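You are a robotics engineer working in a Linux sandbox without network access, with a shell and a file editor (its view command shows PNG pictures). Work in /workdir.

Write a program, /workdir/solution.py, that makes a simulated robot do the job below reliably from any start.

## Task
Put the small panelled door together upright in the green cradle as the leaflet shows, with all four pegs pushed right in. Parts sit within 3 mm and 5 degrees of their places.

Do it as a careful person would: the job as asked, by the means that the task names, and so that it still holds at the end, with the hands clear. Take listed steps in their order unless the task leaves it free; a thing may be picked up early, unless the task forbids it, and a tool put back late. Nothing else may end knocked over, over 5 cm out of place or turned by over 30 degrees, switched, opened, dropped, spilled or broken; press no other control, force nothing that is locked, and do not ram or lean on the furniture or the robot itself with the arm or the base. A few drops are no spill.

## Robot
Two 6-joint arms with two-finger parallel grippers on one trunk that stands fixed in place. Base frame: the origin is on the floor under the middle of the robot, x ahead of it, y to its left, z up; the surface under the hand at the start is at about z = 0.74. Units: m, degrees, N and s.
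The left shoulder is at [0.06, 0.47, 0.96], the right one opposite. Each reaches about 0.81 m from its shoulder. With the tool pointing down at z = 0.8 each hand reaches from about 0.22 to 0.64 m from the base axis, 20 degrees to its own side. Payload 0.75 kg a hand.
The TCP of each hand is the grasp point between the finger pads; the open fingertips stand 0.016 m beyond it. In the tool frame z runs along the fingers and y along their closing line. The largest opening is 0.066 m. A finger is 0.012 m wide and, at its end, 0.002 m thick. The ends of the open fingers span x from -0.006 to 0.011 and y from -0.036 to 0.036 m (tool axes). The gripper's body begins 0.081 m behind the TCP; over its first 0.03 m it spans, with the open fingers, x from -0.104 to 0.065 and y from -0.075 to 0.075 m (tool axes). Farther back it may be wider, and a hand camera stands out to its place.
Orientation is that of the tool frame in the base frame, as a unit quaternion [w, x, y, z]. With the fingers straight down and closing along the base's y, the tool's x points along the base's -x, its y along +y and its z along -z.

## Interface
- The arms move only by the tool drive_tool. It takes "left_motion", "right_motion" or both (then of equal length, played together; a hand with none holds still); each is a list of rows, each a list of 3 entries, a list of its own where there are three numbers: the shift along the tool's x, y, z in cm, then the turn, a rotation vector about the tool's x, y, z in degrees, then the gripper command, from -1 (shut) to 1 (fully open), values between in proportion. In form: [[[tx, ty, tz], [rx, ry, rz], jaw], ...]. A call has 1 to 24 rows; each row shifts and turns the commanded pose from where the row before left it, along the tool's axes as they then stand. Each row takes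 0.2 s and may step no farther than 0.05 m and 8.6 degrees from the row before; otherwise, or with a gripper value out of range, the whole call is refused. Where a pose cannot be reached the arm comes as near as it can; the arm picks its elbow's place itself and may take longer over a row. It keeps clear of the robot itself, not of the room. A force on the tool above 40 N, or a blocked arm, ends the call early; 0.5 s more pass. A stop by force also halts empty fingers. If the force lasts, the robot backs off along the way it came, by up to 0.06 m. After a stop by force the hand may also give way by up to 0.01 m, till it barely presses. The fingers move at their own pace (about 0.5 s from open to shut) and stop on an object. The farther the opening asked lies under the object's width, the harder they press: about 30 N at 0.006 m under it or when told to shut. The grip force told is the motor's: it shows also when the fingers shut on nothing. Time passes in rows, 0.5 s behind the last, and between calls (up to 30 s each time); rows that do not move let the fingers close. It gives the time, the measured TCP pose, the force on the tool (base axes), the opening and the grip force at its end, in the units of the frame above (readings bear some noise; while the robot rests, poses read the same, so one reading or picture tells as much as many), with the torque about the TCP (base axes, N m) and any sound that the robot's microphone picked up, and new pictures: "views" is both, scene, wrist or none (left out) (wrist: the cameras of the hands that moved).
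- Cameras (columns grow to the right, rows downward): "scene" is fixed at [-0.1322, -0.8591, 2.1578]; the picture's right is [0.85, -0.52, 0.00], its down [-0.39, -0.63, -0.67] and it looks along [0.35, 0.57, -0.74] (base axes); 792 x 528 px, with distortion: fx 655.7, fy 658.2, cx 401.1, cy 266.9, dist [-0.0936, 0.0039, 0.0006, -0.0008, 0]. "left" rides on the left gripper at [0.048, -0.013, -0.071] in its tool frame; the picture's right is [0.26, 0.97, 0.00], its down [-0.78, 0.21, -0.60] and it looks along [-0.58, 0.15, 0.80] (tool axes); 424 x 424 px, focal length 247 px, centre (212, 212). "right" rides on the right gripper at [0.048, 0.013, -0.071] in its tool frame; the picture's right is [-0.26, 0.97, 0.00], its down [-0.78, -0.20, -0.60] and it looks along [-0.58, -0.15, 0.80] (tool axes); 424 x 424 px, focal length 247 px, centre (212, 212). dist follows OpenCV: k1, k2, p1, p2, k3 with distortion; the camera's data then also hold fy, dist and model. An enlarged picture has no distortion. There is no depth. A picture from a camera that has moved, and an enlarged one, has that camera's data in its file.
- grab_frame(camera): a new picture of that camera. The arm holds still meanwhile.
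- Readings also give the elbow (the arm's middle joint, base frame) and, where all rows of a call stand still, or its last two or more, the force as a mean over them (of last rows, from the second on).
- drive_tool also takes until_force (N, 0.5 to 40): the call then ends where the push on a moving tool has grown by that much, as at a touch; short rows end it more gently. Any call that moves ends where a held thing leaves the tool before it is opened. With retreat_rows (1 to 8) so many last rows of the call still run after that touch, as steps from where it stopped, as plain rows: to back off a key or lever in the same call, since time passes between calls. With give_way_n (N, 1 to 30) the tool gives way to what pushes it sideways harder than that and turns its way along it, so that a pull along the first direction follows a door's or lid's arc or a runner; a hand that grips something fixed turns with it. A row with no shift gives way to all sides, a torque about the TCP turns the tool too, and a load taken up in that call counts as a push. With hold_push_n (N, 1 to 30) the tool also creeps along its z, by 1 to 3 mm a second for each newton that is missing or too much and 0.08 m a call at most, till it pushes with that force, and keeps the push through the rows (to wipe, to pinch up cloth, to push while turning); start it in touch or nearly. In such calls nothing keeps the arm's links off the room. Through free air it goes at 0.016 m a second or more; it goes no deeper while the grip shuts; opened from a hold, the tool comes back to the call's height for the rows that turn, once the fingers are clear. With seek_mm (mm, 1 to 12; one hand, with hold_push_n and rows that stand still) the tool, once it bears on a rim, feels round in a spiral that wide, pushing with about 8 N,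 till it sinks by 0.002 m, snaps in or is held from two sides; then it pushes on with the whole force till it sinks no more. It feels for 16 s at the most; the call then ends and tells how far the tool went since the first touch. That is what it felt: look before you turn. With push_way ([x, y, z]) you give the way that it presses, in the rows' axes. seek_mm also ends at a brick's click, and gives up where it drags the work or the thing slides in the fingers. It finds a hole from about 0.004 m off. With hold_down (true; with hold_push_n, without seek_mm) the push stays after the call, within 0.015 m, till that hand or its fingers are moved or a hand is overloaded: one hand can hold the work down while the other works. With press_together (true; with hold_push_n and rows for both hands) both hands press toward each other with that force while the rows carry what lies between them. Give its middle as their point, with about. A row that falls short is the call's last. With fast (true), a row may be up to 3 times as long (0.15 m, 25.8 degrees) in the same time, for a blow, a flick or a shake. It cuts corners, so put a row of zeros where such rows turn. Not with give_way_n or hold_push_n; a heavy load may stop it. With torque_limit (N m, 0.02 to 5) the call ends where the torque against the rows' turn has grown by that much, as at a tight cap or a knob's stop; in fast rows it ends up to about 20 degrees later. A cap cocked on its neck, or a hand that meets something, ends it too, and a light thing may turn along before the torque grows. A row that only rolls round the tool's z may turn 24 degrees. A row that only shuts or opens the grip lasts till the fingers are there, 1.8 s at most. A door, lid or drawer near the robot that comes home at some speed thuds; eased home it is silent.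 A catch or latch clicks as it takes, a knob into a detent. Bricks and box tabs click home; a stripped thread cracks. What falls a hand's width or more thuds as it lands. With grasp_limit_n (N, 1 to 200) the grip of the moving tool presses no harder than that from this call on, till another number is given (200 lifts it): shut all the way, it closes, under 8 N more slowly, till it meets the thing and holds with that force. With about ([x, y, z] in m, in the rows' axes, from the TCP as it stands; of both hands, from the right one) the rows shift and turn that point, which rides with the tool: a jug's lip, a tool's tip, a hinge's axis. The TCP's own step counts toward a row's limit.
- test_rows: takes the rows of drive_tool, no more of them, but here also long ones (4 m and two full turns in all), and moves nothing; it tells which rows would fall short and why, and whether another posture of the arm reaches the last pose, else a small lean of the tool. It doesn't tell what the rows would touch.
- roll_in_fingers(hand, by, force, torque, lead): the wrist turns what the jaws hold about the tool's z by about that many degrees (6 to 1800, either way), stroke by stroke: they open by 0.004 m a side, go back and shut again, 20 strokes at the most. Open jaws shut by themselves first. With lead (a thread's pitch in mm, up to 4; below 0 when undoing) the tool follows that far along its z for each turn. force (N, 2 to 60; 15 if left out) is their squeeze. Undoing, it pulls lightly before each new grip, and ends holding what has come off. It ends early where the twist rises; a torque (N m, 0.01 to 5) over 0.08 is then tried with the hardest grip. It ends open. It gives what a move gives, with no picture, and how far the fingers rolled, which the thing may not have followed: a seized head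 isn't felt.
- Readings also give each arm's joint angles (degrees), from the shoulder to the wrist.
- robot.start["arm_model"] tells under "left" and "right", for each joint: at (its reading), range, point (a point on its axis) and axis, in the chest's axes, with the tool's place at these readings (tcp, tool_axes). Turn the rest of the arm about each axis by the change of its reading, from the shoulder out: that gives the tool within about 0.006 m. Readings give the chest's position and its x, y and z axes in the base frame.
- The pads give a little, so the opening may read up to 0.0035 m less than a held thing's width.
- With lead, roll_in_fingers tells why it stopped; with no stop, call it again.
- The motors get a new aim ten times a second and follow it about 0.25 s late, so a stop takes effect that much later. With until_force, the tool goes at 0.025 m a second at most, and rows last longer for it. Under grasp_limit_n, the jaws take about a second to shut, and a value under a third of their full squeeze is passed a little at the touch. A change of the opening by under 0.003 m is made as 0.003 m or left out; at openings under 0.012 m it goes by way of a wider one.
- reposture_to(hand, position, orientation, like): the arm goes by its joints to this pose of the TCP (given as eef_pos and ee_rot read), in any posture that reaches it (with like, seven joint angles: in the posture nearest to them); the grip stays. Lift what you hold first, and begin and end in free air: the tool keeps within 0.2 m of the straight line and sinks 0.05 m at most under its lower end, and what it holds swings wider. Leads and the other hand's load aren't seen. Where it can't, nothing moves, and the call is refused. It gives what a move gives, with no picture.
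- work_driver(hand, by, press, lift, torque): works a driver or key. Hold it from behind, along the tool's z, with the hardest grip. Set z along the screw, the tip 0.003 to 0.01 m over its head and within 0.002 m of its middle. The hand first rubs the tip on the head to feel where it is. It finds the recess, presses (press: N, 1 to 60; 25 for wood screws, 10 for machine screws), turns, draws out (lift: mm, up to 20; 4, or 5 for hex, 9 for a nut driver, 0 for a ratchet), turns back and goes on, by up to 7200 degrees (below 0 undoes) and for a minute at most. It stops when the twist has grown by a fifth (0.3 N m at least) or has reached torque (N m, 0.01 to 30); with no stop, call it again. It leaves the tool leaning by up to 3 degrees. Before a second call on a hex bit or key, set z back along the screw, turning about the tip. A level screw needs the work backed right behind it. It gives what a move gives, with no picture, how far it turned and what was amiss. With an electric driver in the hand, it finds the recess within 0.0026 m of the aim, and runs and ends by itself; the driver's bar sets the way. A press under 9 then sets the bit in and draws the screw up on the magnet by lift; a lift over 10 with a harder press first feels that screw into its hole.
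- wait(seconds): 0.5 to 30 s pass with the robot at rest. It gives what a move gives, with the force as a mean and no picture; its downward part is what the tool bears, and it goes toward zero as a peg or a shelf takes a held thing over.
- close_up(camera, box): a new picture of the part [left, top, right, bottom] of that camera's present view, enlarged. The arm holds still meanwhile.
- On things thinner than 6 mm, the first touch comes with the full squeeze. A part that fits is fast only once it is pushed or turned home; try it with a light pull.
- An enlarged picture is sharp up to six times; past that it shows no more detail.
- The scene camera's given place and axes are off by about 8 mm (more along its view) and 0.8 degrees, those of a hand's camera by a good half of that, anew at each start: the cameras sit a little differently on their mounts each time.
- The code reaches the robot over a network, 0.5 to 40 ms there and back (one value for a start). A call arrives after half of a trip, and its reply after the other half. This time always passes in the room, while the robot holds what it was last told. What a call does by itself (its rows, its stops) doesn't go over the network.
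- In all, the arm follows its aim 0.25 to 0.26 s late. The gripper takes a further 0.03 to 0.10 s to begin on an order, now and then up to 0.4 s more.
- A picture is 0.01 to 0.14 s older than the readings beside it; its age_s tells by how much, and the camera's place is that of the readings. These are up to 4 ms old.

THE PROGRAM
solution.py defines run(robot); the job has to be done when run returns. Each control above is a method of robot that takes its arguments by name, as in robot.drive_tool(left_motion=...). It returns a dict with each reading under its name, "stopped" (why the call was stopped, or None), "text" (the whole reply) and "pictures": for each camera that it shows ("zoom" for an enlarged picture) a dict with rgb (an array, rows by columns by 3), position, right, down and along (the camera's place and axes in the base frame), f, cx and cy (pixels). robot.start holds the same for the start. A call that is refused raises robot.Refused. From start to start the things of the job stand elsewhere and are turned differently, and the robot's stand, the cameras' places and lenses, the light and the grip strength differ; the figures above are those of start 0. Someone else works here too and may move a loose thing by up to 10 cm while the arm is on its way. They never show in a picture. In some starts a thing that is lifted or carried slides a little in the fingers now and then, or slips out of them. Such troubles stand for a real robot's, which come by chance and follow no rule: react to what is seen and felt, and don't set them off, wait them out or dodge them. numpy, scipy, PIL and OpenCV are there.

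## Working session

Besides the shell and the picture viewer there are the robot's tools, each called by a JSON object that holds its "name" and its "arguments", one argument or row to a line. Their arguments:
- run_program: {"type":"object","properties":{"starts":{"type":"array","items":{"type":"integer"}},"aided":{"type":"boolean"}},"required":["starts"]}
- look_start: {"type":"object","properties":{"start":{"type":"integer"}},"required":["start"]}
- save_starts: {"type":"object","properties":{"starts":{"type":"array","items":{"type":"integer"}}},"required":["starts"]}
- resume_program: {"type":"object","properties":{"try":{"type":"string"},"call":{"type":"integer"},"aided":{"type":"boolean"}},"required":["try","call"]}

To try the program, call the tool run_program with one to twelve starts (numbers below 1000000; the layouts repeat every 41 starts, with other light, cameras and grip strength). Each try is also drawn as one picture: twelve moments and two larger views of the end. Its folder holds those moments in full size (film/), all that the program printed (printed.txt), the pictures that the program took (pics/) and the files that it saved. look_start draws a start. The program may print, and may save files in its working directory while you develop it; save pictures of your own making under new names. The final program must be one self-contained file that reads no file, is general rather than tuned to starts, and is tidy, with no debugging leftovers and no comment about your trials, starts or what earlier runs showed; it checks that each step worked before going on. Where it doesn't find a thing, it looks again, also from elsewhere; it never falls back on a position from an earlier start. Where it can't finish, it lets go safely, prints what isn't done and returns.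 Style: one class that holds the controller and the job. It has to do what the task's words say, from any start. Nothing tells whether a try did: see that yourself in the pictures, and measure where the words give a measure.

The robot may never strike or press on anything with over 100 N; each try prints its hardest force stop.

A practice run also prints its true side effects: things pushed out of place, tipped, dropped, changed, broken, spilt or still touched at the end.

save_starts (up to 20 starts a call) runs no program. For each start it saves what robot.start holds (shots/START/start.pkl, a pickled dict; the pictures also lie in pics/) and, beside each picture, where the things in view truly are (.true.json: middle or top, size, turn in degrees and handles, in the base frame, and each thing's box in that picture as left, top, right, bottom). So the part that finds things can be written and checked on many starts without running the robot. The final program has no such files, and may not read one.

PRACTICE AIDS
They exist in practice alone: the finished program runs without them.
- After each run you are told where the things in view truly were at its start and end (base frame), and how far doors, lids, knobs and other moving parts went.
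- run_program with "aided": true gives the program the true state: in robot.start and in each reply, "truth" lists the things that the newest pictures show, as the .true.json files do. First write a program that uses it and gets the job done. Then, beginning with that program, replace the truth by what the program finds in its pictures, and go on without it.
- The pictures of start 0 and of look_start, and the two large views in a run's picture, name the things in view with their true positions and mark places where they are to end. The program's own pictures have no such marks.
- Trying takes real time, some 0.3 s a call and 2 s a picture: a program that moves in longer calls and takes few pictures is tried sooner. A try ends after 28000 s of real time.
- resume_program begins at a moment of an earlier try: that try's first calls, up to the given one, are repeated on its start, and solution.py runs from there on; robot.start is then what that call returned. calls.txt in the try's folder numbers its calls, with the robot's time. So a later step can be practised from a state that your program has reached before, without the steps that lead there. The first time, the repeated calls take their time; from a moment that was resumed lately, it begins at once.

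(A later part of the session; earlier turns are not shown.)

```bash
cd /workdir/dev; cat src/a_geo.py src/b_kit.py src/c_vis.py
```

```text
"""Puts the panelled door together in its cradle.

Lengths are in mm, joint angles in degrees and twists in mm and radians. Unless a name says
otherwise, a pose is a 4 x 4 matrix in the frame of the kit's board: the origin lies on the board
under the middle of the cradle, x points away from the robot, y to its left and z up.
"""
import heapq
import itertools
from types import SimpleNamespace as Bag

import cv2
import numpy as np
from scipy.spatial.transform import Rotation

X, Y, Z = 0, 1, 2


# ---------------------------------------------------------------- poses

def pose_of(rotation, position):
    rotation, position = np.asarray(rotation, float), np.asarray(position, float)
    pose = np.zeros(np.broadcast_shapes(rotation.shape[:-2], position.shape[:-1]) + (4, 4))
    pose[..., :3, :3], pose[..., :3, 3], pose[..., 3, 3] = rotation, position, 1
    return pose


def shift(x=0.0, y=0.0, z=0.0):
    return pose_of(np.eye(3), np.stack(np.broadcast_arrays(x, y, z), -1))


def turn(axis, degrees):
    angle = np.radians(degrees)
    pose = np.tile(np.eye(4), np.shape(angle) + (1, 1))
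    i, j = (axis + 1) % 3, (axis + 2) % 3
    pose[..., i, i] = pose[..., j, j] = np.cos(angle)
    pose[..., j, i], pose[..., i, j] = np.sin(angle), -np.sin(angle)
    return pose


def inv(pose):
    back = np.swapaxes(pose[..., :3, :3], -1, -2)
    return pose_of(back, -(back @ pose[..., :3, 3:])[..., 0])


def apply(pose, points):
    """Moves points (..., 3); a stack of poses gives a stack of results."""
    points = np.asarray(points, float)
    moved = points.reshape(-1, 3) @ np.swapaxes(pose[..., :3, :3], -1, -2) + pose[..., None, :3, 3]
    return moved.reshape(pose.shape[:-2] + points.shape)


def motion(twist):
    twist = np.asarray(twist, float)
    rotation = Rotation.from_rotvec(twist[..., 3:].reshape(-1, 3)).as_matrix()
    return pose_of(rotation.reshape(twist.shape[:-1] + (3, 3)), twist[..., :3])


def twist_of(pose):
    vector = Rotation.from_matrix(pose[..., :3, :3].reshape(-1, 3, 3)).as_rotvec()
    return np.concatenate([pose[..., :3, 3], vector.reshape(pose.shape[:-2] + (3,))], -1)


def six(mm, degrees):
    """A twist from lengths and angles, each given as one number or as three."""
    return np.concatenate([np.broadcast_to(mm, 3), np.radians(np.broadcast_to(degrees, 3))])


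def adjoint(pose):
    """Carries a twist from the frame of the pose to the frame in which the pose is given."""
    rotation = pose[:3, :3]
    return np.block([[rotation, np.cross(pose[:3, 3], rotation.T).T], [np.zeros((3, 3)), rotation]])


def norm(vectors):
    return np.linalg.norm(vectors, axis=-1)


def unit(vectors):
    return vectors / (norm(vectors)[..., None] + 1e-12)


def grid(*axes):
    return np.array(list(itertools.product(*axes)), float).T


# ---------------------------------------------------------------- convex blocks of eight corners

def box(x0, x1, y0, y1, z0, z1):
    return grid((x0, x1), (y0, y1), (z0, z1)).T


def face_normals(blocks):
    a, b, c, d = np.array([[0, 1, 3, 2], [4, 5, 7, 6], [0, 1, 5, 4], [2, 3, 7, 6], [0, 2, 6, 4], [1, 3, 7, 5]]).T
    normals = unit(np.cross(blocks[:, c] - blocks[:, a], blocks[:, d] - blocks[:, b]))
    outward = (blocks[:, a] + blocks[:, c]) / 2 - blocks.mean(1, keepdims=True)
    return normals * np.sign((normals * outward).sum(-1, keepdims=True))


def separation(first, second, axes):
    """The distance between paired blocks along the best of their given axes; below 0 they overlap."""
    a, b = (np.ascontiguousarray((blocks @ axes.transpose(0, 2, 1)).transpose(1, 0, 2)) for blocks in (first, second))
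    return np.maximum(a.min(0) - b.max(0), b.min(0) - a.max(0)).max(1)


def clearance(moving, fixed, enough):
    """For each set of moving blocks (n, m, 8, 3), the gap to the fixed ones, between 0 and enough."""
    corners = np.ascontiguousarray(moving.transpose(2, 3, 0, 1))
    low, high = corners.min(0)[..., None], corners.max(0)[..., None]
    rough = np.maximum(low - fixed.max(1).T[:, None, None], fixed.min(1).T[:, None, None] - high).max(0)
    gaps = np.full(len(moving), float(enough))
    n, m, k = np.nonzero(rough < enough)
    order = np.argsort(rough[n, m, k])
    for some in np.array_split(order, len(order) // 1500 + 1):
        some = some[np.maximum(rough[n[some], m[some], k[some]], 0) < gaps[n[some]]]
        first, second = moving[n[some], m[some]], fixed[k[some]]
        gap = separation(first, second, np.concatenate([face_normals(first), face_normals(second)], 1))
        close = gap < gaps[n[some]]
        edges = [blocks[:, [1, 3, 5, 7, 2, 4]] - blocks[:, [0, 2, 4, 6, 0, 0]] for blocks in (first[close], second[close])]
        crossed = unit(np.cross(edges[0][:, :, None], edges[1][:, None, [0, 4, 5]]).reshape(-1, 18, 3) + 1e-6)
        gap[close] = np.maximum(gap[close], separation(first[close], second[close], crossed))
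        np.minimum.at(gaps, n[some], np.maximum(gap, 0))
    return gaps


def hidden(eye, points, blocks, grown=-0.03):
    """Tells for each point whether a block stands between it and the eye."""
    result = np.zeros(len(points), bool)
    rays = (points - eye).astype(np.float32)
    centres = blocks.mean(1) - eye
    radii = norm(blocks - blocks.mean(1, keepdims=True)).max(1) + abs(grown)
    along = unit(rays) @ centres.T
    ray, block = np.nonzero((norm(centres) ** 2 - along ** 2 < radii ** 2) & (along > -radii))
    normals = face_normals(blocks)
    room = ((blocks - eye) @ normals.transpose(0, 2, 1)).max(1) + grown
    slope = np.einsum('nfi,ni->nf', normals[block], rays[ray]) + 1e-9
    reach = room[block] / slope
    enter = np.where(slope < 0, reach, 0).max(1, initial=0)
    leave = np.where(slope > 0, reach, 1).min(1, initial=1)
    result[ray[enter < leave]] = True
    return result


# ---------------------------------------------------------------- the arms

UPPER_ARM, FOREARM, HAND, CRANK = 305.9, 300.0, 199.7, 11.31
JOINT_LOW = np.array([-120, -70, CRANK + 13, -168, 12, -170])
JOINT_HIGH = np.array([120, 67, 150, 168, 116, 170])
JOINT_LEVER = np.array([11.0, 11.0, 8.0, 4.0, 4.0, 2.5])
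FULL_OPENING = 66.0
FINGERTIP = np.array([2.5, 0.0, 16.0])


def links(q):
    """The frames after each of the six joints, from the shoulder; the last one is the tool's."""
    q = np.moveaxis(np.asarray(q, float), -1, 0)
    steps = [turn(Z, q[0]), turn(Y, q[1] + CRANK), shift(z=UPPER_ARM) @ turn(Y, q[2] - CRANK),
             shift(z=FOREARM) @ turn(Z, q[3]), turn(Y, q[4]), turn(Z, q[5]) @ shift(z=HAND)]
    return np.stack(list(itertools.accumulate(steps, np.matmul)), -3)


def forward(q):
    return links(q)[..., 5, :, :]


def inverse(tool):
    """The joint angles for tool poses given from the shoulder; out of reach the elbow is straight."""
    wrist = tool[..., :3, 3] - HAND * tool[..., :3, 2]
    bend = np.arccos(np.clip((norm(wrist) ** 2 - UPPER_ARM ** 2 - FOREARM ** 2) / (2 * UPPER_ARM * FOREARM), -1, 1))
    lean = (np.arctan2(norm(wrist[..., :2]), wrist[..., 2])
            - np.arctan2(FOREARM * np.sin(bend), UPPER_ARM + FOREARM * np.cos(bend)))
    waist = np.arctan2(wrist[..., 1], wrist[..., 0])
    rest = inv(turn(Z, np.degrees(waist)) @ turn(Y, np.degrees(lean + bend))) @ tool
    q = [waist, lean, bend, np.arctan2(rest[..., 1, 2], rest[..., 0, 2]),
         np.arccos(np.clip(rest[..., 2, 2], -1, 1)), np.arctan2(rest[..., 2, 1], -rest[..., 2, 0])]
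    return np.degrees(np.stack(q, -1)) + [0, -CRANK, CRANK, 0, 0, 0]


def jacobian(q, point=None):
    """The twist of a point of the hand (by default the TCP) per degree of each joint."""
    frames = links(q)
    axes = np.stack([frames[..., joint, :3, axis] for joint, axis in enumerate((Z, Y, Y, Z, Y, Z))], -2)
    place = apply(frames[..., 5, :, :], np.zeros(3) if point is None else point)
    speeds = np.cross(axes, place[..., None, :] - frames[..., :3, 3])
    return np.radians(np.swapaxes(np.concatenate([speeds, axes], -1), -1, -2))


def gravity(q, load=0.0):
    """The torques in N m that the links' weights and a load in kg put on the joints."""
    hand = -9.81e-3 * np.degrees(0.65 * jacobian(q, [-10, 0, -100]) + load * jacobian(q))[..., Z, :]
    upper, fore = np.sin(np.radians(q[..., 1] + CRANK)), np.sin(np.radians(q[..., 1] + q[..., 2]))
    hand[..., 1] += 3.8 * upper + 1.32 * fore
    hand[..., 2] += 1.32 * fore
    return hand


def hand_blocks(side, opening):
    """The hand in its tool frame: the two fingers first, then the body and the camera."""
    finger = np.array([[-26, 3, -50], [-2.5, 0, 16.3], [-15, 30, -50], [-2.5, 2, 16.3],
                       [31, 3, -50], [7.5, 0, 16.3], [21, 30, -50], [7.5, 2, 16.3]]) + [0, opening / 2, 0]
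    root, lens = box(-26, 31, opening / 2 - 8, opening / 2 + 30, -72, -50), -13 * side
    return np.array([finger, finger * [1, -1, 1], root, root * [1, -1, 1],
                     box(-22, 22, -76, 76, -101, -70), box(-34, 34, -76, 76, -102, -88),
                     box(-31, 31, -31, 31, -228, -100), box(-106, -54, -24, 24, -145, -104),
                     box(-56, -28, -22, 22, -139, -118), box(36, 68, lens - 25, lens + 25, -112, -64)])


def camera_mount(side):
    axes = np.array([[0.256 * side, 0.9666, 0], [-0.776, 0.205 * side, -0.5965], [-0.5765, 0.1535 * side, 0.8026]])
    return pose_of(Rotation.from_matrix(axes.T).as_matrix(), [48, -13 * side, -71])


# ---------------------------------------------------------------- the kit

def ring(centre, axis, radius):
    angles = np.linspace(0, 2 * np.pi, 17)
    points = np.tile(np.array(centre, float), (17, 1))
    points[:, (axis + 1) % 3] += radius * np.cos(angles)
    points[:, (axis + 2) % 3] += radius * np.sin(angles)
    return np.stack([points[:-1], points[1:]], 1)


def joinery(boxes, cuts=(), holes=(), hull=None, doubt=0.06):
    """A shape made of boxes less cuts: its edges, its solid blocks and a simpler hull."""
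    boxes, cuts = (np.array(item, float).reshape(-1, 3, 2) for item in (boxes, cuts))
    ticks = [np.unique(np.concatenate([boxes, cuts])[:, axis]) for axis in range(3)]
    middles = np.stack(np.meshgrid(*[(t[1:] + t[:-1]) / 2 for t in ticks], indexing='ij'), -1)[..., None, :]
    in_box, in_cut = (((middles > b[:, :, 0]) & (middles < b[:, :, 1])).all(-1).any(-1) for b in (boxes, cuts))
    solid = in_box & ~in_cut
    edges = [edge for centre in holes for edge in ring(centre, X, HOLE_RADIUS)]
    for axis in range(3):
        i, j = (axis + 1) % 3, (axis + 2) % 3
        cells = np.pad(solid.transpose(i, j, axis), 1).astype(int)
        around = cells[1:, 1:] + cells[1:, :-1] + cells[:-1, 1:] + cells[:-1, :-1]
        for count in (1, 3):
            change = np.diff((around == count).astype(int), axis=2)
            for (a, b, start), (_, _, end) in zip(np.argwhere(change == 1), np.argwhere(change == -1)):
                edge = np.zeros((2, 3))
                edge[:, i], edge[:, j], edge[:, axis] = ticks[i][a], ticks[j][b], ticks[axis][[start, end]]
                edges.append(edge)
    blocks, uncovered = [], solid.copy()
    for low in np.argwhere(solid):
        if uncovered[tuple(low)]:
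            high = low + 1
            for axis in (Z, Y, X):
                while (high[axis] < solid.shape[axis]
                       and solid[tuple(map(slice, low, high + np.eye(3, dtype=int)[axis]))].all()):
                    high[axis] += 1
            uncovered[tuple(map(slice, low, high))] = False
            blocks.append(box(*[ticks[axis][end[axis]] for axis in range(3) for end in (low, high)]))
    return Bag(edges=np.array(edges), blocks=np.array(blocks), rods=(), doubt=doubt,
               hull=np.array([box(*item.ravel()) for item in (boxes if hull is None else np.array(hull))]))


def turned(rods, rings):
    """A shape turned about z: rods are (from, to, radius) and rings are (height, radius)."""
    cores = np.array([box(-0.9 * r, 0.9 * r, -0.37 * r, 0.37 * r, low, high) for low, high, r in rods])
    return Bag(edges=np.concatenate([ring((0, 0, z), Z, r) for z, r in rings]), rods=rods, doubt=0.1,
               blocks=apply(turn(Z, np.arange(0, 180, 45)), cores).reshape(-1, 8, 3),
               hull=np.array([box(-r, r, -r, r, low, high) for low, high, r in rods]))


def rail(height, groove):
    return joinery([(-10, 10, -88.6, 88.6, 0, height), (-3.45, 3.45, -125, 125, 0, height)],
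                   [(-3.85, 3.85, -98, 98, *groove)],
                   [(x, y, height / 2) for x in (-3.45, 3.45) for y in (-HOLE_Y, HOLE_Y)])


HOLE_Y, HOLE_RADIUS = 107.0, 4.85
SHAPES = {
    'board': joinery([(-210, 109.5, -389.5, 389.5, -18, 0), (17, 63, 177, 381, 0, 34.6), (-46, 66, -350, -190, 0, 24.5),
                      (-105.4, -75, 169.4, 351, 0, 15.8), (-49.7, -35.5, -102, 102, 0, 8),
                      (-25, 25, 145.5, 160, 0, 8), (-25, 25, -160, -145.5, 0, 8)], doubt=0.3),
    'cradle': joinery([(-35, 35, -145, 145, 0, 45), (10.45, 35, -145, 145, 0, 75)],
                      [(-10.45, 10.45, -125.5, 125.5, 36, 80)]),
    'bottom rail': rail(44, (35, 45)),
    'top rail': rail(36, (-1, 9)),
    'stile': joinery([(-10, 10, -17.9, 17.9, 0, 209.9)],
                     [(-3.85, 3.85, -20, 20, 173.5, 211), (-3.85, 3.85, -20, 20, -1, 44.5),
                      (-3.85, 3.85, -20, -8.9, -1, 211), (-3.85, 3.85, 8.9, 20, -1, 211)],
                     [(x, 0, z) for x in (-10, 10) for z in (22, 192)]),
    'muntin': joinery([(-10, -3.85, -15, 15, 8.4, 137.4), (3.85, 10, -15, 15, 8.4, 137.4), (-3.5, 3.5, -6, 6, 0, 145.8),
                       (-3.85, 3.85, -6, 6, 8.4, 137.4)], hull=[(-10, 10, -15, 15, 8.4, 137.4), (-3.5, 3.5, -6, 6, 0, 145.8)]),
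    'panel': joinery([(-3.2, 3.2, -22.35, 22.35, 0, 145.9)], doubt=0.15),
    'peg': turned([(2, 19, 4), (19, 30, 7)], [(0, 2.4), (19, 7), (30, 7), (31, 6)]),
}
KIT_PLACES = [('cradle', 0, 0), ('bottom rail', -100, 0), ('top rail', -165, 0), ('stile', 40, 350), ('stile', 40, 275),
              ('muntin', 40, 205), *[('panel', x, y) for x in (-30, 50) for y in (-225, -315)],
              *[('peg', -90, y) for y in (335, 285, 235, 185)]]
ROOM = np.array([box(-270, 600, -1500, 700, -200, -19), box(-900, 600, 625, 900, -200, 900),
                 box(185, 400, -260, 300, -19, 290), box(-270, 600, -1500, -560, -19, 50)])


WEIGHTS = {'bottom rail': 0.11, 'top rail': 0.09, 'stile': 0.075, 'muntin': 0.045, 'panel': 0.03, 'peg': 0.002}
PLAY = {'bottom rail': six((0.25, 0.3, 0.03), (0.02, 0.1, 0.08)), 'top rail': six((0.7, 0.7, 0.3), (0.1, 0.3, 0.3)),
        'stile': six((0.25, 0.3, 0.05), (0.25, 0.25, 0.4)), 'muntin': six((0.2, 0.4, 0.05), (0.15, 0.2, 0.5)),
        'panel': six((0.3, 0.5, 0.05), (0.15, 0.2, 0.5)), 'peg': six(0.5, (1, 1, 0))}
UPSET = {'bottom rail': six((1, 1, 3), (1, 1, 0.5)), 'top rail': six((2, 2, 4), (1.5, 1, 1)),
         'stile': six((0.5, 1, 2), (2, 1.2, 1)), 'muntin': six((0.5, 4, 1.5), (1.5, 2, 1)),
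         'panel': six((0.6, 5, 2), (2, 3, 1)), 'peg': six((0.7, 0.7, 5), (3, 3, 0))}
WRIST_FOCUS, WRIST_SIZE = 246.9, 424



def grips(kind, axis, width, xs, ys, zs):
    """Tool poses in a part's frame with the fingertips at given spots, closing along an axis, and their costs."""
    x, y, z, angle, flip = grid(xs, ys, zs, np.arange(0, 360, 7.5), (0, 180))
    across = (turn(Z, 90), np.eye(4), turn(X, 90))[axis]
    tools = shift(x, y, z) @ turn(axis, angle) @ across @ turn(Z, flip) @ shift(*-FINGERTIP)
    hull = SHAPES[kind].hull
    pad = grid(np.arange(-2, 8, 1.5), [width / 2 - 0.3], np.arange(15.5, 5, -1.5)).T
    pad = apply(tools, pad)[:, :, None]
    covered = ((pad > hull.min(1)) & (pad < hull.max(1))).all(-1).any(-1).sum(-1)
    usable = (covered >= 8) & (clearance(apply(tools, hand_blocks(0, width)[2:]), hull, 8) >= 8)
    return Bag(tools=tools[usable], width=width, costs=12 / covered[usable])


ALONG_RAIL = (-45, -30, -15, 0, 15, 30, 45)
GRIPS = {
    'bottom rail': [grips('bottom rail', X, 20, [0], ALONG_RAIL, (12, 24, 36, 39)),
                    grips('bottom rail', Z, 44, (-7, 7), (-30, 0, 30), [22])],
    'top rail': [grips('top rail', X, 20, [0], ALONG_RAIL, (9, 18, 27)),
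                 grips('top rail', Z, 36, (-7, 7), (-30, 0, 30), [18])],
    'stile': [grips('stile', X, 20, [0], (-8, 0, 8), range(55, 175, 20)),
              grips('stile', Y, 35.8, (-8, 8), [0], range(55, 175, 20))],
    'muntin': [grips('muntin', X, 20, [0], [0], range(45, 135, 20)),
               grips('muntin', Y, 30, (-8, 8), [0], range(45, 135, 20))],
    'panel': [grips('panel', X, 6.5, [0], (-10, 0, 10), (45, 65, 85, 105, 125, 138)),
              grips('panel', Y, 44.7, (-5, -3, 3, 5), [0], (45, 73, 100, 120, 132, 143, 145))],
    'peg': [grips('peg', Y, 14, (-3, -1.5, 0, 1.5, 3), [0], (21.5, 23, 24.5))],
}
# ---------------------------------------------------------------- pictures

def view_of(picture):
    """A picture without distortion, its logarithm, and the camera's reported pose in the base frame."""
    rgb, f = picture['rgb'], picture['f']
    centre = np.array([picture['cx'], picture['cy']]) - 0.5
    if picture.get('dist') is not None:
        given, wanted = (np.array([[f, 0, centre[0]], [0, fy, centre[1]], [0, 0, 1]]) for fy in (picture['fy'], f))
        rgb = cv2.undistort(rgb, given, np.array(picture['dist'], float), None, wanted)
    axes = Rotation.from_matrix(np.array([picture['right'], picture['down'], picture['along']]).T).as_matrix()
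    return Bag(rgb=rgb, image=cv2.GaussianBlur(np.log(rgb.astype(np.float32) + 20), (0, 0), 0.7), f=f, centre=centre,
               size=np.array(rgb.shape[1::-1]), reported=pose_of(axes, np.array(picture['position']) * 1000), maps={})


def project(view, points):
    """The pixels of points given in the camera's frame."""
    return view.centre + view.f * points[..., :2] / np.maximum(points[..., 2:], 1e-3)


def image_normals(points, directions):
    along = unit(directions[..., :2] * points[..., 2:] - points[..., :2] * directions[..., 2:])
    return np.stack([-along[..., 1], along[..., 0]], -1)


def outline(view, shape, pose, step):
    """Points every step pixels along a shape's edges, for its pose in the camera's frame.

    Gives them with their directions in the shape's own frame, and the number of each one's edge.
    """
    edges, eye = [shape.edges], inv(pose)[:3, 3]
    for low, high, radius in shape.rods:
        side = radius * unit(np.array([-eye[1], eye[0], 0]))
        edges.append([[sign * side + [0, 0, z] for z in (low, high)] for sign in (1, -1)])
    edges = np.concatenate(edges)
    seen = apply(pose, edges)
    first, last = np.zeros(len(edges)), np.ones(len(edges))
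    for border in ([view.f, 0, view.centre[0] - 3], [-view.f, 0, view.size[0] - 4 - view.centre[0]],
                   [0, view.f, view.centre[1] - 3], [0, -view.f, view.size[1] - 4 - view.centre[1]]):
        a, b = (seen @ border).T
        cross = a / np.where(a == b, 1e-9, a - b)
        first = np.where(a < 0, np.maximum(first, np.where(b < 0, 2, cross)), first)
        last = np.where((b < 0) & (a >= 0), np.minimum(last, cross), last)
    start, end = (seen[:, 0] + t[:, None] * (seen[:, 1] - seen[:, 0]) for t in (first, last))
    length = norm(project(view, start) - project(view, end)) * (last > first)
    counts = (length / step + np.arange(len(edges)) * 0.618 % 0.9).astype(int)
    number = np.repeat(np.arange(len(edges)), counts)
    share = (np.arange(len(number)) - (np.cumsum(counts) - counts)[number] + 0.5) / counts[number]
    share = share * start[number, 2] / (share * start[number, 2] + (1 - share) * end[number, 2])
    directions = edges[number, 1] - edges[number, 0]
    share = first[number] + share * (last - first)[number]
    return edges[number, 0] + share[:, None] * directions, unit(directions), number


def find_edges(view, pixels, normals, radii):
    """How far along its normal the likeliest edge lies from each pixel, and whether there is one."""
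    reach = int(np.ceil(radii.max()))
    steps = np.arange(-reach - 2, reach + 3)
    line = pixels[:, None] + steps[:, None] * normals[:, None]
    colour = 0
    for aside in range(-2, 3):
        spots = (line + aside * normals[:, None, ::-1] * [1, -1]).astype(np.float32)
        colour = colour + cv2.remap(view.image, spots[..., 0], spots[..., 1], cv2.INTER_LINEAR,
                                    borderMode=cv2.BORDER_REPLICATE)
    slope = norm(colour[:, 2:] - colour[:, :-2]) / 10
    before, here, after, steps = slope[:, :-2], slope[:, 1:-1], slope[:, 2:], steps[2:-2]
    peaks = (here >= before) & (here > after) & (here > 0.02) & (abs(steps) <= radii[:, None] + 0.5)
    merit = peaks * np.sqrt(np.minimum(here, 0.3)) * np.exp(-0.5 * (steps / (0.6 * radii[:, None])) ** 2)
    best = (np.arange(len(merit)), merit.argmax(1))
    between = 0.5 * (before[best] - after[best]) / np.minimum(before[best] - 2 * here[best] + after[best], -1e-9)
    return steps[best[1]] + between, merit[best] > 0


def edge_maps(view, blur):
    """For eight directions, how much more of an edge there is near each pixel than is usual around it."""
    if blur not in view.maps:
        dx, dy = (cv2.Sobel(view.image, cv2.CV_32F, *order) / 8 for order in ((1, 0), (0, 1)))
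        slopes = [norm(dx * np.cos(a) + dy * np.sin(a)).astype(np.float32) for a in np.arange(8) * np.pi / 8]
        maps = []
        for k, slope in enumerate(slopes):
            edge = np.clip(slope - slopes[k - 4] - 0.005, 0, 0.06) / 0.06
            edge = cv2.GaussianBlur(cv2.dilate(edge, np.ones((2 * int(blur / 2) + 1,) * 2)), (0, 0), blur * 0.7)
            maps.append(np.pad(edge - 0.5 * cv2.blur(edge, (31, 31)), 1))
        view.maps[blur] = np.array(maps)
    return view.maps[blur]


def match(view, points, directions, poses, blur):
    """How well edge points fit the picture for each of many poses in the camera's frame."""
    maps, scores = edge_maps(view, blur), []
    points, directions = points.astype(np.float32), directions.astype(np.float32)
    for some in np.array_split(poses.astype(np.float32), 1 + len(poses) * len(points) // 300000):
        axes = some[:, :3, :3].transpose(0, 2, 1)
        seen, ahead = points @ axes + some[:, None, :3, 3], directions @ axes
        along = ahead[..., :2] * seen[..., 2:] - seen[..., :2] * ahead[..., 2:]
        way = np.rint(np.arctan2(along[..., 0], -along[..., 1]) * 8 / np.pi).astype(int) % 8
        pixels = np.clip(project(view, seen) + 1.5, 0, view.size + 1).astype(int)
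        scores.append(maps[way, pixels[..., 1], pixels[..., 0]].mean(1))
    return np.concatenate(scores)


def hunt(view, points, directions, place, spread, random, count=3000):
    """The twist, of about the covariance spread, at which place(twists) makes the edge points fit best."""
    keep = random.permutation(len(points))[:250]
    points, directions, root = points[keep], directions[keep], np.linalg.cholesky(spread)
    draws = random.normal(size=(count, 6)) * random.uniform(0.3, 1.5, (count, 1))
    moved = project(view, apply(place(draws[:100] @ root.T), points)) - project(view, apply(place(np.zeros(6)), points))
    pixels = np.median(norm(moved)) + 0.5
    for blur in [b for b in (8, 4) if b < pixels / 2.5] + [2, 1]:
        scores = match(view, points, directions, place(draws @ root.T), blur) - 0.001 * norm(draws) ** 2
        best = draws[np.argsort(-scores)[:40]]
        scatter = random.normal(size=(40, count // 60, 6)) * min(0.5, 0.8 * blur / pixels)
        draws = np.concatenate([best, (best[:, None] + scatter).reshape(-1, 6)])
    return best[0] @ root.T
```

```bash
cd /workdir/dev; cat src/d_ctl.py src/e_see.py
```

```text
# ---------------------------------------------------------------- the robot

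TABLE_HEIGHT = 740.0
POINTING_DOWN = turn(Y, 180)
ROBOT_STAND = box(-400, 160, -700, 700, 0, 850)
MODEL_DOUBT = np.concatenate([six(25, 1.2), np.full(6, 3.0), six(3, 0.25)])
BACK_OFF, TAKING_SPARE, LEAVING_SPARE = 36.0, 5.0, 3.0
HANDOVER_COST = 2.0
ROW_UNITS = six(10, 1)
JOINT_SETS = np.array(list(itertools.product((0, 1), repeat=6))[1:])

# What each joint's aim must lie beyond its place, in degrees: a constant, a share of the gravity
# torque, and the same two for the friction against its way of moving. These are learnt as it moves.
SLACK = np.array([[0, 0, 0.25, 0], [0.1, -0.2, 0.35, 0.06], [-0.2, -0.09, 0.3, 0.06],
                  [0, -0.8, 0.17, 0], [0, -0.65, 0.12, 0], [0, -0.5, 0.18, 0]])
SLACK_DOUBT = np.array([[0.1, 0.01, 0.08, 0.01], [0.2, 0.05, 0.12, 0.02], [0.2, 0.06, 0.1, 0.03],
                        [0.1, 0.3, 0.06, 0.05], [0.1, 0.2, 0.05, 0.05], [0.1, 0.3, 0.08, 0.05]])
SOFTNESS = np.array([1.33, 0.216, 0.25, 5.5, 1.55, 5.5])
TREMOR, TREMOR_LENGTH = six(0.55, 0.09), 4.5


class DoorBuilder:
    """Sees the kit, drives the two arms and does the job."""

    def __init__(self, robot):
        self.robot = robot
        self.random = np.random.default_rng(0)
        self.base, self.touched = np.eye(4), False
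        self.parts = [Bag(kind=kind, shape=SHAPES[kind], pose=shift(x, y), arm=None, lost=False, fitted=kind == 'cradle', support=None)
                      for kind, x, y in [('board', 0, 0)] + KIT_PLACES]
        doubts = [six(1e-3, 1e-4) if part.kind == 'board' else
                  six((1.5, 1.5, 0.05), (0.03, 0.03, 0.6)) if 'rail' in part.kind else
                  six((0.4, 0.4, 0.05), (0.02, 0.02, 0.15)) if part.kind == 'cradle' else
                  six((0.4, 0.4, 0.1), 0.5) for part in self.parts]
        self.spread = np.diag(np.concatenate(doubts) ** 2)
        for number, part in enumerate(self.parts):
            part.number, part.slots = number, slice(6 * number, 6 * number + 6)
        self.arms = []
        for name, side in (('left', 1), ('right', -1)):
            shoulder = np.add(robot.start['chest position'], robot.start['arm_model'][name]['point'][1]) * 1000
            self.arms.append(Bag(
                name=name, side=side, signs=np.array([-side, 1, 1, -side, 1, -side]), shoulder=shift(*shoulder),
                mount=camera_mount(side), model=np.zeros(18), spread=np.diag(MODEL_DOUBT ** 2), sightings=[],
                slack=SLACK.copy(), drift=np.zeros(6), slack_spread=np.eye(4) * SLACK_DOUBT[:, None] ** 2,
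                jaw=FULL_OPENING, part=None, grip=None, in_step=False))
        self.read(robot.start)
        for arm in self.arms:
            arm.aim, arm.command = arm.q, forward(arm.q)

    # ------------------------------------------------------------ where the arms are

    def read(self, reply):
        """Takes in the readings; the finer tool pose sharpens the rounded joint angles."""
        for arm in self.arms:
            q = np.array(reply[arm.name + '_joint angles'])[[0, 1, 3, 4, 5, 6]] * arm.signs
            rotation = Rotation.from_quat(np.roll(reply[arm.name + '_ee_rot'], -1)).as_matrix()
            told = inv(arm.shoulder) @ pose_of(rotation, np.array(reply[arm.name + '_eef_pos']) * 1000)
            weights = 1 / six(0.04, 0.035)
            system = np.vstack([jacobian(q) * weights[:, None], np.eye(6) / 0.03])
            misfit = np.concatenate([self.error(forward(q), told) * weights, np.zeros(6)])
            arm.q = q + np.linalg.lstsq(system, misfit, rcond=None)[0]
            arm.opening = reply[arm.name + '_grip_width'] * 1000
            if arm.part:
                arm.part.pose = self.tool(arm) @ arm.grip
        return reply

    @staticmethod
    def error(pose, goal, point=np.zeros(3)):
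        """The shift of a point and the turn, in the common axes, that lead from a pose to a goal."""
        return np.concatenate([apply(goal, point) - apply(pose, point), twist_of(goal @ inv(pose))[3:]])

    def other(self, arm):
        return self.arms[arm is self.arms[0]]

    def root(self, arm, model=None):
        return self.base @ arm.shoulder @ motion((arm.model if model is None else model)[:6])

    def tool(self, arm, q=None, model=None):
        """The true tool pose, by the arm's learnt base pose and joint offsets."""
        model = arm.model if model is None else model
        return self.root(arm, model) @ forward((arm.q if q is None else q) + model[6:12])

    def lens(self, arm, model=None):
        return arm.mount @ motion((arm.model if model is None else model)[12:])

    def joints(self, arm, tool):
        return inverse(inv(self.root(arm)) @ tool) - arm.model[6:12]

    def headroom(self, arm, tool):
        """The least distance of any joint from its limit at a tool pose; below 0 it is out of reach."""
        q = self.joints(arm, tool)
        room = np.minimum(q - JOINT_LOW, JOINT_HIGH - q)
        room[..., 2] = np.minimum(room[..., 2], room[..., 2] + arm.model[8])
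        return room.min(-1)

    def calibrate(self, arm):
        """Fits the arm's base pose, joint offsets and camera mount to all its sightings of the board."""
        q, seen, weights = (np.array(column) for column in zip(*arm.sightings))

        def misfit(model):
            cameras = self.tool(arm, q, model) @ self.lens(arm, model)
            return (weights @ twist_of(inv(seen) @ cameras)[..., None])[..., 0]

        trust = np.ones(len(q))
        for _ in range(4):
            now = misfit(arm.model)
            slopes = np.stack([misfit(arm.model + step) - now for step in np.diag(MODEL_DOUBT * 1e-4)], -1) * 1e4
            system = (slopes * trust[:, None, None]).reshape(-1, 18)
            spread = np.linalg.inv(system.T @ system + np.eye(18))
            change = -spread @ (system.T @ (now * trust[:, None]).ravel() + arm.model / MODEL_DOUBT)
            arm.model = arm.model + change * MODEL_DOUBT
            trust = 1 / np.sqrt(1 + (misfit(arm.model) ** 2).sum(1) / 20)
        arm.spread = spread * np.outer(MODEL_DOUBT, MODEL_DOUBT)

    # ------------------------------------------------------------ driving

    @staticmethod
    def tremor(q):
        """How much the motors' aims scatter, in degrees for each joint."""
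        return norm(np.linalg.pinv(jacobian(q)) * TREMOR)

    def slack_terms(self, arm, q, way):
        torque = gravity(q, WEIGHTS[arm.part.kind] if arm.part else 0)
        way = way * np.maximum(0.15, 1 - self.tremor(q) * [0, 1.1, 1.3, 0, 0, 0])
        return np.stack(np.broadcast_arrays(1, torque, way, way * abs(torque)), -1)

    def aim_for(self, arm, q, way):
        """The aim under which joints that move in the given ways (-1, 0 or 1) come to rest at q."""
        return q + (self.slack_terms(arm, q, way) * arm.slack).sum(-1) + arm.drift

    def learn_slack(self, arm, start, aim, way):
        """Updates the slack of the joints that were pulled along by an aim."""
        terms, noise = self.slack_terms(arm, arm.q, way), 0.08 ** 2 + self.tremor(arm.q) ** 2
        surprise = np.clip(aim - self.aim_for(arm, arm.q, way), -0.6, 0.6)
        for joint in np.flatnonzero(way):
            spread = arm.slack_spread[joint] + np.diag([0.01, 0, 0.005, 0]) ** 2
            gain = spread @ terms[joint] / (terms[joint] @ spread @ terms[joint] + noise[joint])
            arm.slack[joint] += gain * surprise[joint]
            arm.slack_spread[joint] = spread - np.outer(gain, terms[joint] @ spread)
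            arm.drift[joint] += 0.6 * surprise[joint]

    def send(self, arm, aims, **options):
        """Plays joint aims as rows; tells whether they all ran."""
        chain = [arm.aim]
        for aim in aims:
            step = twist_of(inv(forward(chain[-1])) @ forward(aim))
            count = int(max(norm(step[:3]) / 44, np.degrees(norm(step[3:])) / 7.8)) + 1
            chain.extend(np.linspace(chain[-1], aim, count + 1)[1:])
        rows, arm.aim = [], chain[-1]
        for pose in forward(np.array(chain[1:])):
            step = np.round(twist_of(inv(arm.command) @ pose) / ROW_UNITS, 2)
            arm.command = arm.command @ motion(step * ROW_UNITS)
            rows.append([step[:3].tolist(), step[3:].tolist(), round(2 * arm.jaw / FULL_OPENING - 1, 2)])
        for first in range(0, len(rows), 24):
            reply = self.read(self.robot.drive_tool(**{arm.name + '_motion': rows[first:first + 24]}, **options))
            if reply['stopped'] or 'short' in reply['text']:
                arm.aim, arm.command, arm.in_step = arm.q, forward(arm.q), False
                return False
        return True

    def follow(self, arm, path, pace, touching=False):
        """Leads the arm through joint angles at pace mm a row and leaves it resting without strain."""
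        start, points = arm.q, [arm.q]
        for goal in path:
            step = twist_of(inv(forward(points[-1])) @ forward(goal))
            length = max(norm(step[:3]), 230 * norm(step[3:]), 0.4 * abs((goal - points[-1]) * JOINT_LEVER).max())
            points.extend(np.linspace(points[-1], goal, int(length / pace) + 2)[1:])
        if pace > 6:
            points[-1:] = [points[-2] + share * (points[-1] - points[-2]) for share in (0.65, 0.9, 1)]
        points = np.array(points)
        steps = np.diff(points, axis=0)
        ways = np.sign(steps) * (abs(steps) > 0.002)
        arm.drift *= np.exp(-(1 + norm(steps * JOINT_LEVER).sum()) / TREMOR_LENGTH)
        aims = self.aim_for(arm, points, np.vstack([ways[:1], ways]))
        done = self.send(arm, [*aims, aims[-1], aims[-1], aims[-1] if touching else self.aim_for(arm, points[-1], 0)])
        travel = norm((arm.q - start) * JOINT_LEVER)
        self.touched |= touching
        if arm.part:
            self.loosen([arm.part], six(min(0.3, 0.04 + travel / 300), min(0.08, 0.01 + travel / 1000)), self.tool(arm))
        if done and not touching:
            self.learn_slack(arm, start, aims[-1], ways[-1] * ((points[-1] - start) * ways[-1] > 0))
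        return done

    def line(self, arm, start, goal, point=np.zeros(3)):
        """Joint angles that take a point of the hand straight from one tool pose to another."""
        step = self.error(start, goal, point)
        shares = np.linspace(0, 1, int(norm(step[:3]) / 12 + norm(step[3:]) * 15) + 2)[1:, None]
        about = apply(start, point)
        return self.joints(arm, shift(*about) @ motion(shares * step) @ shift(*-about) @ start)

    def glide(self, arm, goal, pace=5.0, point=np.zeros(3), touching=False):
        return self.follow(arm, self.line(arm, self.tool(arm), goal, point), pace, touching)

    def slopes(self, arm, point):
        """The twist of a point of the hand, in the common axes, per degree of each joint."""
        return np.kron(np.eye(2), self.root(arm)[:3, :3]) @ jacobian(arm.q + arm.model[6:12], point)

    def nudge(self, arm, goal, tolerance, point, touching=False):
        """Moves the fewest and finest joints that bring a point of the hand to a goal close by."""
        error = self.error(self.tool(arm), goal, point) / tolerance
        slopes = self.slopes(arm, point) / tolerance[:, None] * JOINT_SETS[:, None]
        squares = slopes.transpose(0, 2, 1) @ slopes
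        nudges = np.linalg.solve(squares + 0.1 * np.eye(6), (error @ slopes)[..., None])
        left = ((error - (slopes @ nudges)[..., 0]) ** 2).sum(1) + 0.03 ** 2 * np.trace(squares, axis1=1, axis2=2)
        return self.follow(arm, [arm.q + nudges[left.argmin(), :, 0]], 1.5, touching)

    def settle(self, arm, goal, tolerance, point=np.zeros(3), rounds=4, touching=False):
        """Nudges the arm until a point of the hand is within tolerance of a goal; tells whether it is."""
        for remaining in range(rounds, -1, -1):
            if abs(self.error(self.tool(arm), goal, point) / tolerance).max() < 1:
                return True
            if not remaining or not self.nudge(arm, goal, tolerance, point, touching):
                return False

    def set_jaw(self, arm, opening, **options):
        opening = float(np.clip(opening, 0, FULL_OPENING))
        if opening != arm.jaw:
            arm.jaw = opening
            self.send(arm, [arm.aim] * 4, **options)

    def get_in_step(self, arm, q):
        """Goes to joint angles by naming the pose outright, after which the robot's aim is known."""
        pose = arm.shoulder @ forward(q)
        self.read(self.robot.reposture_to(
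            hand=arm.name, position=(pose[:3, 3] / 1000).tolist(), like=np.insert(q * arm.signs, 2, 0).tolist(),
            orientation=np.roll(Rotation.from_matrix(pose[:3, :3]).as_quat(), 1).tolist()))
        arm.aim, arm.command, arm.in_step = q, forward(q), True

    # ------------------------------------------------------------ finding a way

    def body(self, arm, q=None, opening=None, loaded=True):
        """The blocks of the hand, the arm's links and the part it holds, for any stack of joint angles."""
        frames = self.root(arm) @ links((arm.q if q is None else q) + arm.model[6:12])
        hand = hand_blocks(arm.side, arm.opening if opening is None else opening)
        blocks = [apply(frames[..., 5, :, :], hand),
                  apply(frames[..., 2, :, :], [box(-36, 36, -42, 42, -40, FOREARM + 25)]),
                  apply(frames[..., 1, :, :], [box(-70, 40, -45, 45, 0, UPPER_ARM)])]
        if arm.part and loaded:
            blocks.append(apply(frames[..., 5, :, :] @ arm.grip, arm.part.shape.hull))
        return np.concatenate(blocks, -3)

    def things(self, without=()):
        """The blocks of the room and of all parts that no hand holds."""
        blocks = [apply(part.pose, part.shape.hull) for part in self.parts
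                  if not part.arm and not part.lost and not any(part is item for item in without)]
        return np.concatenate([ROOM, apply(self.base, [ROBOT_STAND]), *blocks])

    def route(self, arm, goal, margin, count):
        """Joint angles that lead to a goal clear of everything, by way of some of count random places, or None."""
        fixed = np.concatenate([self.things(), self.body(self.other(arm))])
        ends = np.array([arm.q, goal])
        at_ends = clearance(self.body(arm, ends), fixed, margin)

        def free(q):
            from_ends = norm((q[:, None] - ends) * JOINT_LEVER)
            needed = np.minimum(margin, (at_ends + 0.08 * np.maximum(from_ends - 25, 0)).min(1)) - 1.5
            return clearance(self.body(arm, q), fixed, margin) >= np.maximum(needed, min(0.3, *at_ends))

        def passable(a, b):
            q = np.linspace(a, b, int(norm((a - b) * JOINT_LEVER) / 14) + 3)[1:-1]
            return free(q[np.linspace(0, len(q) - 1, 7).astype(int)[1:-1]]).all() and free(q).all()

        if passable(*ends):
            return [goal]
        share = np.clip(self.random.uniform(-0.7, 1.7, (count, 1)), 0, 1)
        lengths = self.random.uniform(15, 220, (2, count)) * (self.random.random((2, count)) < [[0.8], [0.5]])
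        offsets = self.random.uniform((-1, -0.6, -0.1), (0.2, 0.6, 1), (count, 3)).T * lengths[0]
< truncated lines 268-297 >
...ot other.part
        in_the_way = clearance(self.body(arm, goal[None]), self.body(other), margin)[0] < margin
        path = None if in_the_way and give_way else self.route(arm, goal, margin, 150)
        if path is None and give_way:
            self.park(other, False)
        for share, count in ((1, 150), (0.6, 200), (0.6, 700)):
            path = self.route(arm, goal, margin * share, count) if path is None else path
        return path is not None and all(self.follow(arm, [q], 20 if arm.part else 30) for q in path)

    def rest_joints(self, arm):
        return inverse(shift(230, 20 * arm.side, 160) @ POINTING_DOWN)

    def park(self, arm, give_way=True):
        return abs(arm.q - self.rest_joints(arm)).max() < 3 or self.move(arm, self.rest_joints(arm), give_way)

    # ------------------------------------------------------------ seeing

    def loosen(self, parts, doubt, about):
        """Adds doubt to the poses of parts, as one twist of the frame about that they all share."""
        carry = np.zeros((len(self.spread), 6))
        for part in parts:
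            carry[part.slots] = adjoint(inv(part.pose) @ about)
        self.spread += carry @ np.diag(doubt ** 2) @ carry.T

    def allow_for_play(self):
        """After a touch, the cradle and all in it may have shifted."""
        door = [part for part in self.parts if part.fitted and not part.arm]
        self.loosen(door, six((0.6, 0.3, 0), (0, 0, 0.12)), door[0].pose)
        for part in door[1:]:
            self.loosen([part], PLAY[part.kind], part.pose)
        self.touched = False

    def suspect(self, part):
        """Allows for a part's having slid in the fingers or having been pushed."""
        if part.arm:
            self.loosen([part], six((5, 1, 5), (1.5, 6, 1.5)), self.tool(part.arm) @ shift(*FINGERTIP))
        else:
            self.loosen([part], UPSET[part.kind] if part.fitted else six((3, 3, 1), 2), part.pose)

    def place_part(self, part, pose, doubt=None):
        """Sets a part's pose; with a doubt, all that was known of it before is forgotten."""
        part.pose = pose
        if part.arm:
            part.arm.grip = inv(self.tool(part.arm)) @ pose
        if doubt is not None:
            self.spread[part.slots, :] = self.spread[:, part.slots] = 0
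            self.spread[part.slots, part.slots] = np.diag(doubt ** 2)

    def marks(self, view, camera, poses, wanted=None, step=6):
        """The edge points that a camera should see on the parts, each in its part's own frame."""
        present = [k for k, part in enumerate(self.parts) if not part.lost]
        columns = []
        for k in present if wanted is None else wanted:
            points, directions, edge = outline(view, self.parts[k].shape, inv(camera) @ poses[k], step)
            columns.append((points, directions, np.full(len(edge), k), edge + 1000 * k, apply(poses[k], points)))
        points, directions, owner, edge, places = (np.concatenate(column) for column in zip(*columns))
        solids = np.concatenate([apply(poses[k], self.parts[k].shape.blocks) for k in present])
        seen = ~hidden(camera[:3, 3], places, solids)
        for arm in self.arms:
            blocks = self.body(arm, loaded=False)
            blocks = blocks[:4] if norm(self.tool(arm)[:3, 3] - camera[:3, 3]) < 125 and arm.name == view.name else blocks
            seen[seen] = ~hidden(camera[:3, 3], places[seen], blocks, 1.0)
        _, edge, counts = np.unique(edge[seen], return_inverse=True, return_counts=True)
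        doubt = np.array([part.shape.doubt for part in self.parts])[owner[seen]]
        return Bag(points=points[seen], directions=directions[seen], owner=owner[seen], peers=counts[edge], doubt=doubt)

    def measure(self, view, camera, first, poses, marks, radius):
        """How far each mark lies from an edge of the picture, and how that changes with every pose."""
        to_view = inv(camera) @ poses[marks.owner]
        points = np.einsum('nij,nj->ni', to_view[:, :3, :3], marks.points) + to_view[:, :3, 3]
        normals = image_normals(points, np.einsum('nij,nj->ni', to_view[:, :3, :3], marks.directions))
        scale = view.f / points[:, 2]
        radii = np.clip(radius * scale, 1.5 + radius / 2, 14)
        offsets, found = find_edges(view, project(view, points), normals, radii)
        push = np.column_stack([normals, -(normals * points[:, :2]).sum(1) / points[:, 2]]) * scale[:, None]
        own = np.einsum('ni,nij->nj', push, to_view[:, :3, :3])
        slopes = np.zeros((len(points), len(poses) + 1, 6))
        slopes[np.arange(len(points)), marks.owner] = np.column_stack([own, np.cross(marks.points, own)])
        to_first = inv(first) @ camera
        push = push @ to_first[:3, :3].T
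        slopes[:, -1] = -np.column_stack([push, np.cross(apply(to_first, points), push)])
        shared = 0.15 ** 2 + (marks.doubt * scale) ** 2
        return (slopes.reshape(len(points), -1), offsets, found / (0.35 ** 2 + marks.peers * shared),
                np.sqrt((0.25 * radii) ** 2 + 3 * shared), marks.owner)

    def fit(self, views, reported, camera, doubt):
        """Fits the camera and all parts to pictures taken from one place. Nothing is stored yet.

        The camera is expected at camera, with the covariance doubt, when it reports its pose as reported.
        """
        before = np.array([part.pose for part in self.parts] + [camera])
        spread = np.pad(self.spread, (0, 6))
        spread[-6:, -6:] = doubt
        prior, change = np.linalg.inv(spread), np.zeros((len(before), 6))
        turns = [inv(reported) @ view.reported for view in views]
        if np.sqrt(np.trace(doubt[3:, 3:])) * views[0].f > 3:
            marks = self.marks(views[0], camera @ turns[0], before[:-1])
            if len(marks.owner) > 20:
                poses = before[marks.owner]
                points = np.einsum('nij,nj->ni', poses[:, :3, :3], marks.points) + poses[:, :3, 3]
                change[-1] = hunt(views[0], points, np.einsum('nij,nj->ni', poses[:, :3, :3], marks.directions),
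                                  lambda twists: inv(camera @ motion(twists) @ turns[0]), doubt, self.random, 5000)
        for k, part in enumerate(self.parts):
            if not part.lost and np.diag(self.spread)[part.slots] @ np.repeat([1, norm(part.shape.hull).max() ** 2 / 3], 3) > 6:
                eyes = camera @ motion(change[-1]) @ np.array(turns)
                choices = [(self.marks(view, eye, before[:-1], [k], 3), view, eye) for view, eye in zip(views, eyes)]
                marks, view, eye = max(choices, key=lambda choice: min(len(choice[0].owner), 120))
                if len(marks.owner) > 20:
                    change[k] = hunt(view, marks.points, marks.directions,
                                     lambda twists: inv(eye) @ part.pose @ motion(twists),
                                     self.spread[part.slots, part.slots], self.random)
        for stage, radius in enumerate((3, 2, 1.3, 0.9, 0.6, 0.4)):
            poses = before @ motion(change)
            if stage in (0, 2):
                marks = [self.marks(view, poses[-1] @ turned_by, poses[:-1]) for view, turned_by in zip(views, turns)]
            columns = [self.measure(view, poses[-1] @ turned_by, poses[-1], poses[:-1], some, radius)
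                       for view, turned_by, some in zip(views, turns, marks) if len(some.owner)]
            if not columns:
                return Bag(quality=0)
            slopes, offsets, weights, widths, owner = (np.concatenate(column) for column in zip(*columns))
            step = np.zeros(change.size)
            for _ in range(4):
                trust = weights / (1 + ((offsets - slopes @ step) / widths) ** 2) ** 2
                knowledge = slopes.T @ (slopes * trust[:, None]) + prior
                step = np.linalg.solve(knowledge, slopes.T @ (trust * offsets) - prior @ change.ravel())
            change += step.reshape(-1, 6)
        good = (weights > 0) & (abs(offsets - slopes @ step) < 1.4 * widths)
        counts = np.bincount(owner, minlength=len(self.parts))
        return Bag(poses=before @ motion(change), spread=np.linalg.inv(knowledge), quality=good.sum() / (len(good) + 10),
                   support=np.bincount(owner, good, len(self.parts)) / np.maximum(counts, 1), counts=counts)

    def adopt(self, result):
        self.spread = result.spread[:-6, :-6].copy()
        for part, pose, support, count in zip(self.parts, result.poses, result.support, result.counts):
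            self.place_part(part, pose)
            part.support = support if count >= 10 else None

    def picture(self, name, window=None):
        if window is None:
            view = view_of(self.robot.grab_frame(camera=name)['pictures'][name])
        else:
            view = view_of(self.robot.close_up(camera=name, box=window)['pictures']['zoom'])
        view.name = name
        return view

    def look(self, arm, spots=(), field=70, wide=True, focus=()):
        """Takes a picture and close-ups, field mm across, of spots, and updates all that they show."""
        if self.touched:
            self.allow_for_play()
        views = [self.picture(arm.name)] if wide else []
        camera = self.tool(arm) @ self.lens(arm)
        for spot in apply(inv(camera), np.reshape(spots, (-1, 3))):
            half = int(np.clip(field / 2 * WRIST_FOCUS / spot[2], 36, 150))
            u, v = np.clip(WRIST_SIZE / 2 + WRIST_FOCUS * spot[:2] / spot[2], half, WRIST_SIZE - half).astype(int).tolist()
            views.append(self.picture(arm.name, [u - half, v - half, u + half, v + half]))
        slopes = np.array([twist_of(inv(camera) @ self.tool(arm, model=model) @ self.lens(arm, model))
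                           for model in arm.model + np.diag(MODEL_DOUBT * 1e-4)]).T / (MODEL_DOUBT * 1e-4)
        doubt = slopes @ arm.spread @ slopes.T + np.diag(six(0.5, 0.1) ** 2)
        reported, result = arm.shoulder @ forward(arm.q) @ arm.mount, Bag(quality=0)
        for widening in (0, 1) if len(arm.sightings) > 5 else (1, 1.5):
            if result.quality < 0.8:
                attempt = self.fit(views, reported, camera, doubt + np.diag(six(6, 1.5) * widening) ** 2)
                result = attempt if attempt.quality > result.quality + 0.02 else result
        weak = [part for part in focus if result.quality and result.support[part.number] < 0.7
                and result.counts[part.number] >= 10]
        while weak:
            known = self.spread.copy()
            for part in weak:
                self.suspect(part)
            attempt, self.spread = self.fit(views, reported, result.poses[-1], doubt), known
            better = [part for part in weak if attempt.quality > result.quality
                      and attempt.support[part.number] > max(0.55, result.support[part.number] + 0.1)]
            if len(better) == len(weak):
                result = attempt
                break
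            weak = better
        if result.quality < 0.55:
            return False
        self.adopt(result)
        if wide and result.counts[:2].sum() > 80:
            spread = result.spread[-6:, -6:] + np.diag(six(0.2, 0.04) ** 2)
            arm.sightings.append((arm.q, result.poses[-1], np.linalg.inv(np.linalg.cholesky(spread))))
            self.calibrate(arm)
        return True

    def viewpoint(self, arm, spots, heading, dip, distance=190, roll=None, keep_clear=(), stiff=1.0):
        """Joint angles from which the hand's camera sees spots, as nearly along a direction as it can."""
        spots, count = np.reshape(spots, (-1, 3)), 2500
        scatter = self.random.normal(size=(3, count)) * self.random.uniform(0.2, 1.6, count)
        headings, dips = heading + 25 * scatter[0], np.clip(dip + 20 * scatter[1], -10, 89)
        distances, rolls = distance * np.exp(0.4 * abs(scatter[2]) - 0.1), self.random.uniform(-180, 180, count)
        cameras = (shift(*spots.mean(0)) @ turn(Z, headings) @ turn(Y, 90 + dips) @ turn(Z, rolls + 90)
                   @ shift(z=-distances) @ turn(X, -self.random.uniform(12, 30, count)))
        tools = cameras @ inv(self.lens(arm))
        q = self.joints(arm, tools)
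        costs = ((stiff * (headings - heading) * np.cos(np.radians(dip)) / 12) ** 2 + ((dips - dip) / 15) ** 2
                 + (distances / 110) ** 2 / (distance / 190) ** 2 + norm((q - arm.q) * JOINT_LEVER) / 500
                 + (0 if roll is None else ((rolls - roll) / 15) ** 2))
        reachable = np.flatnonzero(self.headroom(arm, tools) > 2)
        order = reachable[np.argsort(costs[reachable])]
        others = np.concatenate([self.things(), self.body(self.other(arm))])
        fixed, margin = np.concatenate([others, *keep_clear]), 22 if len(arm.sightings) > 2 else 55
        for some in np.array_split(order, len(order) // 40 + 1):
            for k in some[clearance(self.body(arm, q[some]), fixed, margin) >= margin]:
                eye = cameras[k, :3, 3]
                targets = spots + 28 * unit(eye - spots)
                if not hidden(eye, targets, np.concatenate([others, self.body(arm, q[k])[:4]]), 3).any():
                    return q[k]
        return None

    def find_board(self, view):
        """Seeks the green cradle in a picture and checks the whole kit around it; tells whether it is there."""
        hue, saturation, value = cv2.split(cv2.cvtColor(cv2.blur(view.rgb, (3, 3)), cv2.COLOR_RGB2HSV))
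        green = (hue > 30) & (hue < 95) & (saturation > 35) & (value > 15)
        count, labels, stats, _ = cv2.connectedComponentsWithStats(green.astype(np.uint8))
        for label in 1 + np.argsort(-stats[1:, cv2.CC_STAT_AREA])[:4]:
            rays = np.column_stack([(np.argwhere(labels == label)[:, ::-1] - view.centre) / view.f,
                                    np.ones(stats[label, cv2.CC_STAT_AREA])]) @ view.reported[:3, :3].T
            eye = view.reported[:3, 3]
            spots = (eye + rays * (TABLE_HEIGHT + 65 - eye[2]) / rays[:, 2:])[:, :2]
            centre, sides, angle = cv2.minAreaRect(spots.astype(np.float32))
            if not 150 < max(sides) < 450:
                continue
            yaw = (angle + (90 if sides[0] > sides[1] else 0) + 90) % 180 - 90
            guess = shift(*centre, TABLE_HEIGHT + 19) @ turn(Z, yaw)
            self.base = inv(guess)
            camera = self.base @ view.reported
            carry = adjoint(inv(camera))
            doubt = carry @ np.diag(six((12, 20, 15), (0.8, 0.8, 4)) ** 2) @ carry.T
            result = self.fit([view], view.reported, camera, doubt)
            if result.quality > 0.6:
                found = view.reported @ inv(result.poses[-1])
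                sight = found[:3, 3] - eye
                place = eye + sight * (TABLE_HEIGHT + 19 - eye[2]) / sight[2]
                self.base = inv(shift(*place) @ turn(Z, np.degrees(twist_of(found)[5])))
                self.scene = result.poses[-1]
                return True
        return False
```

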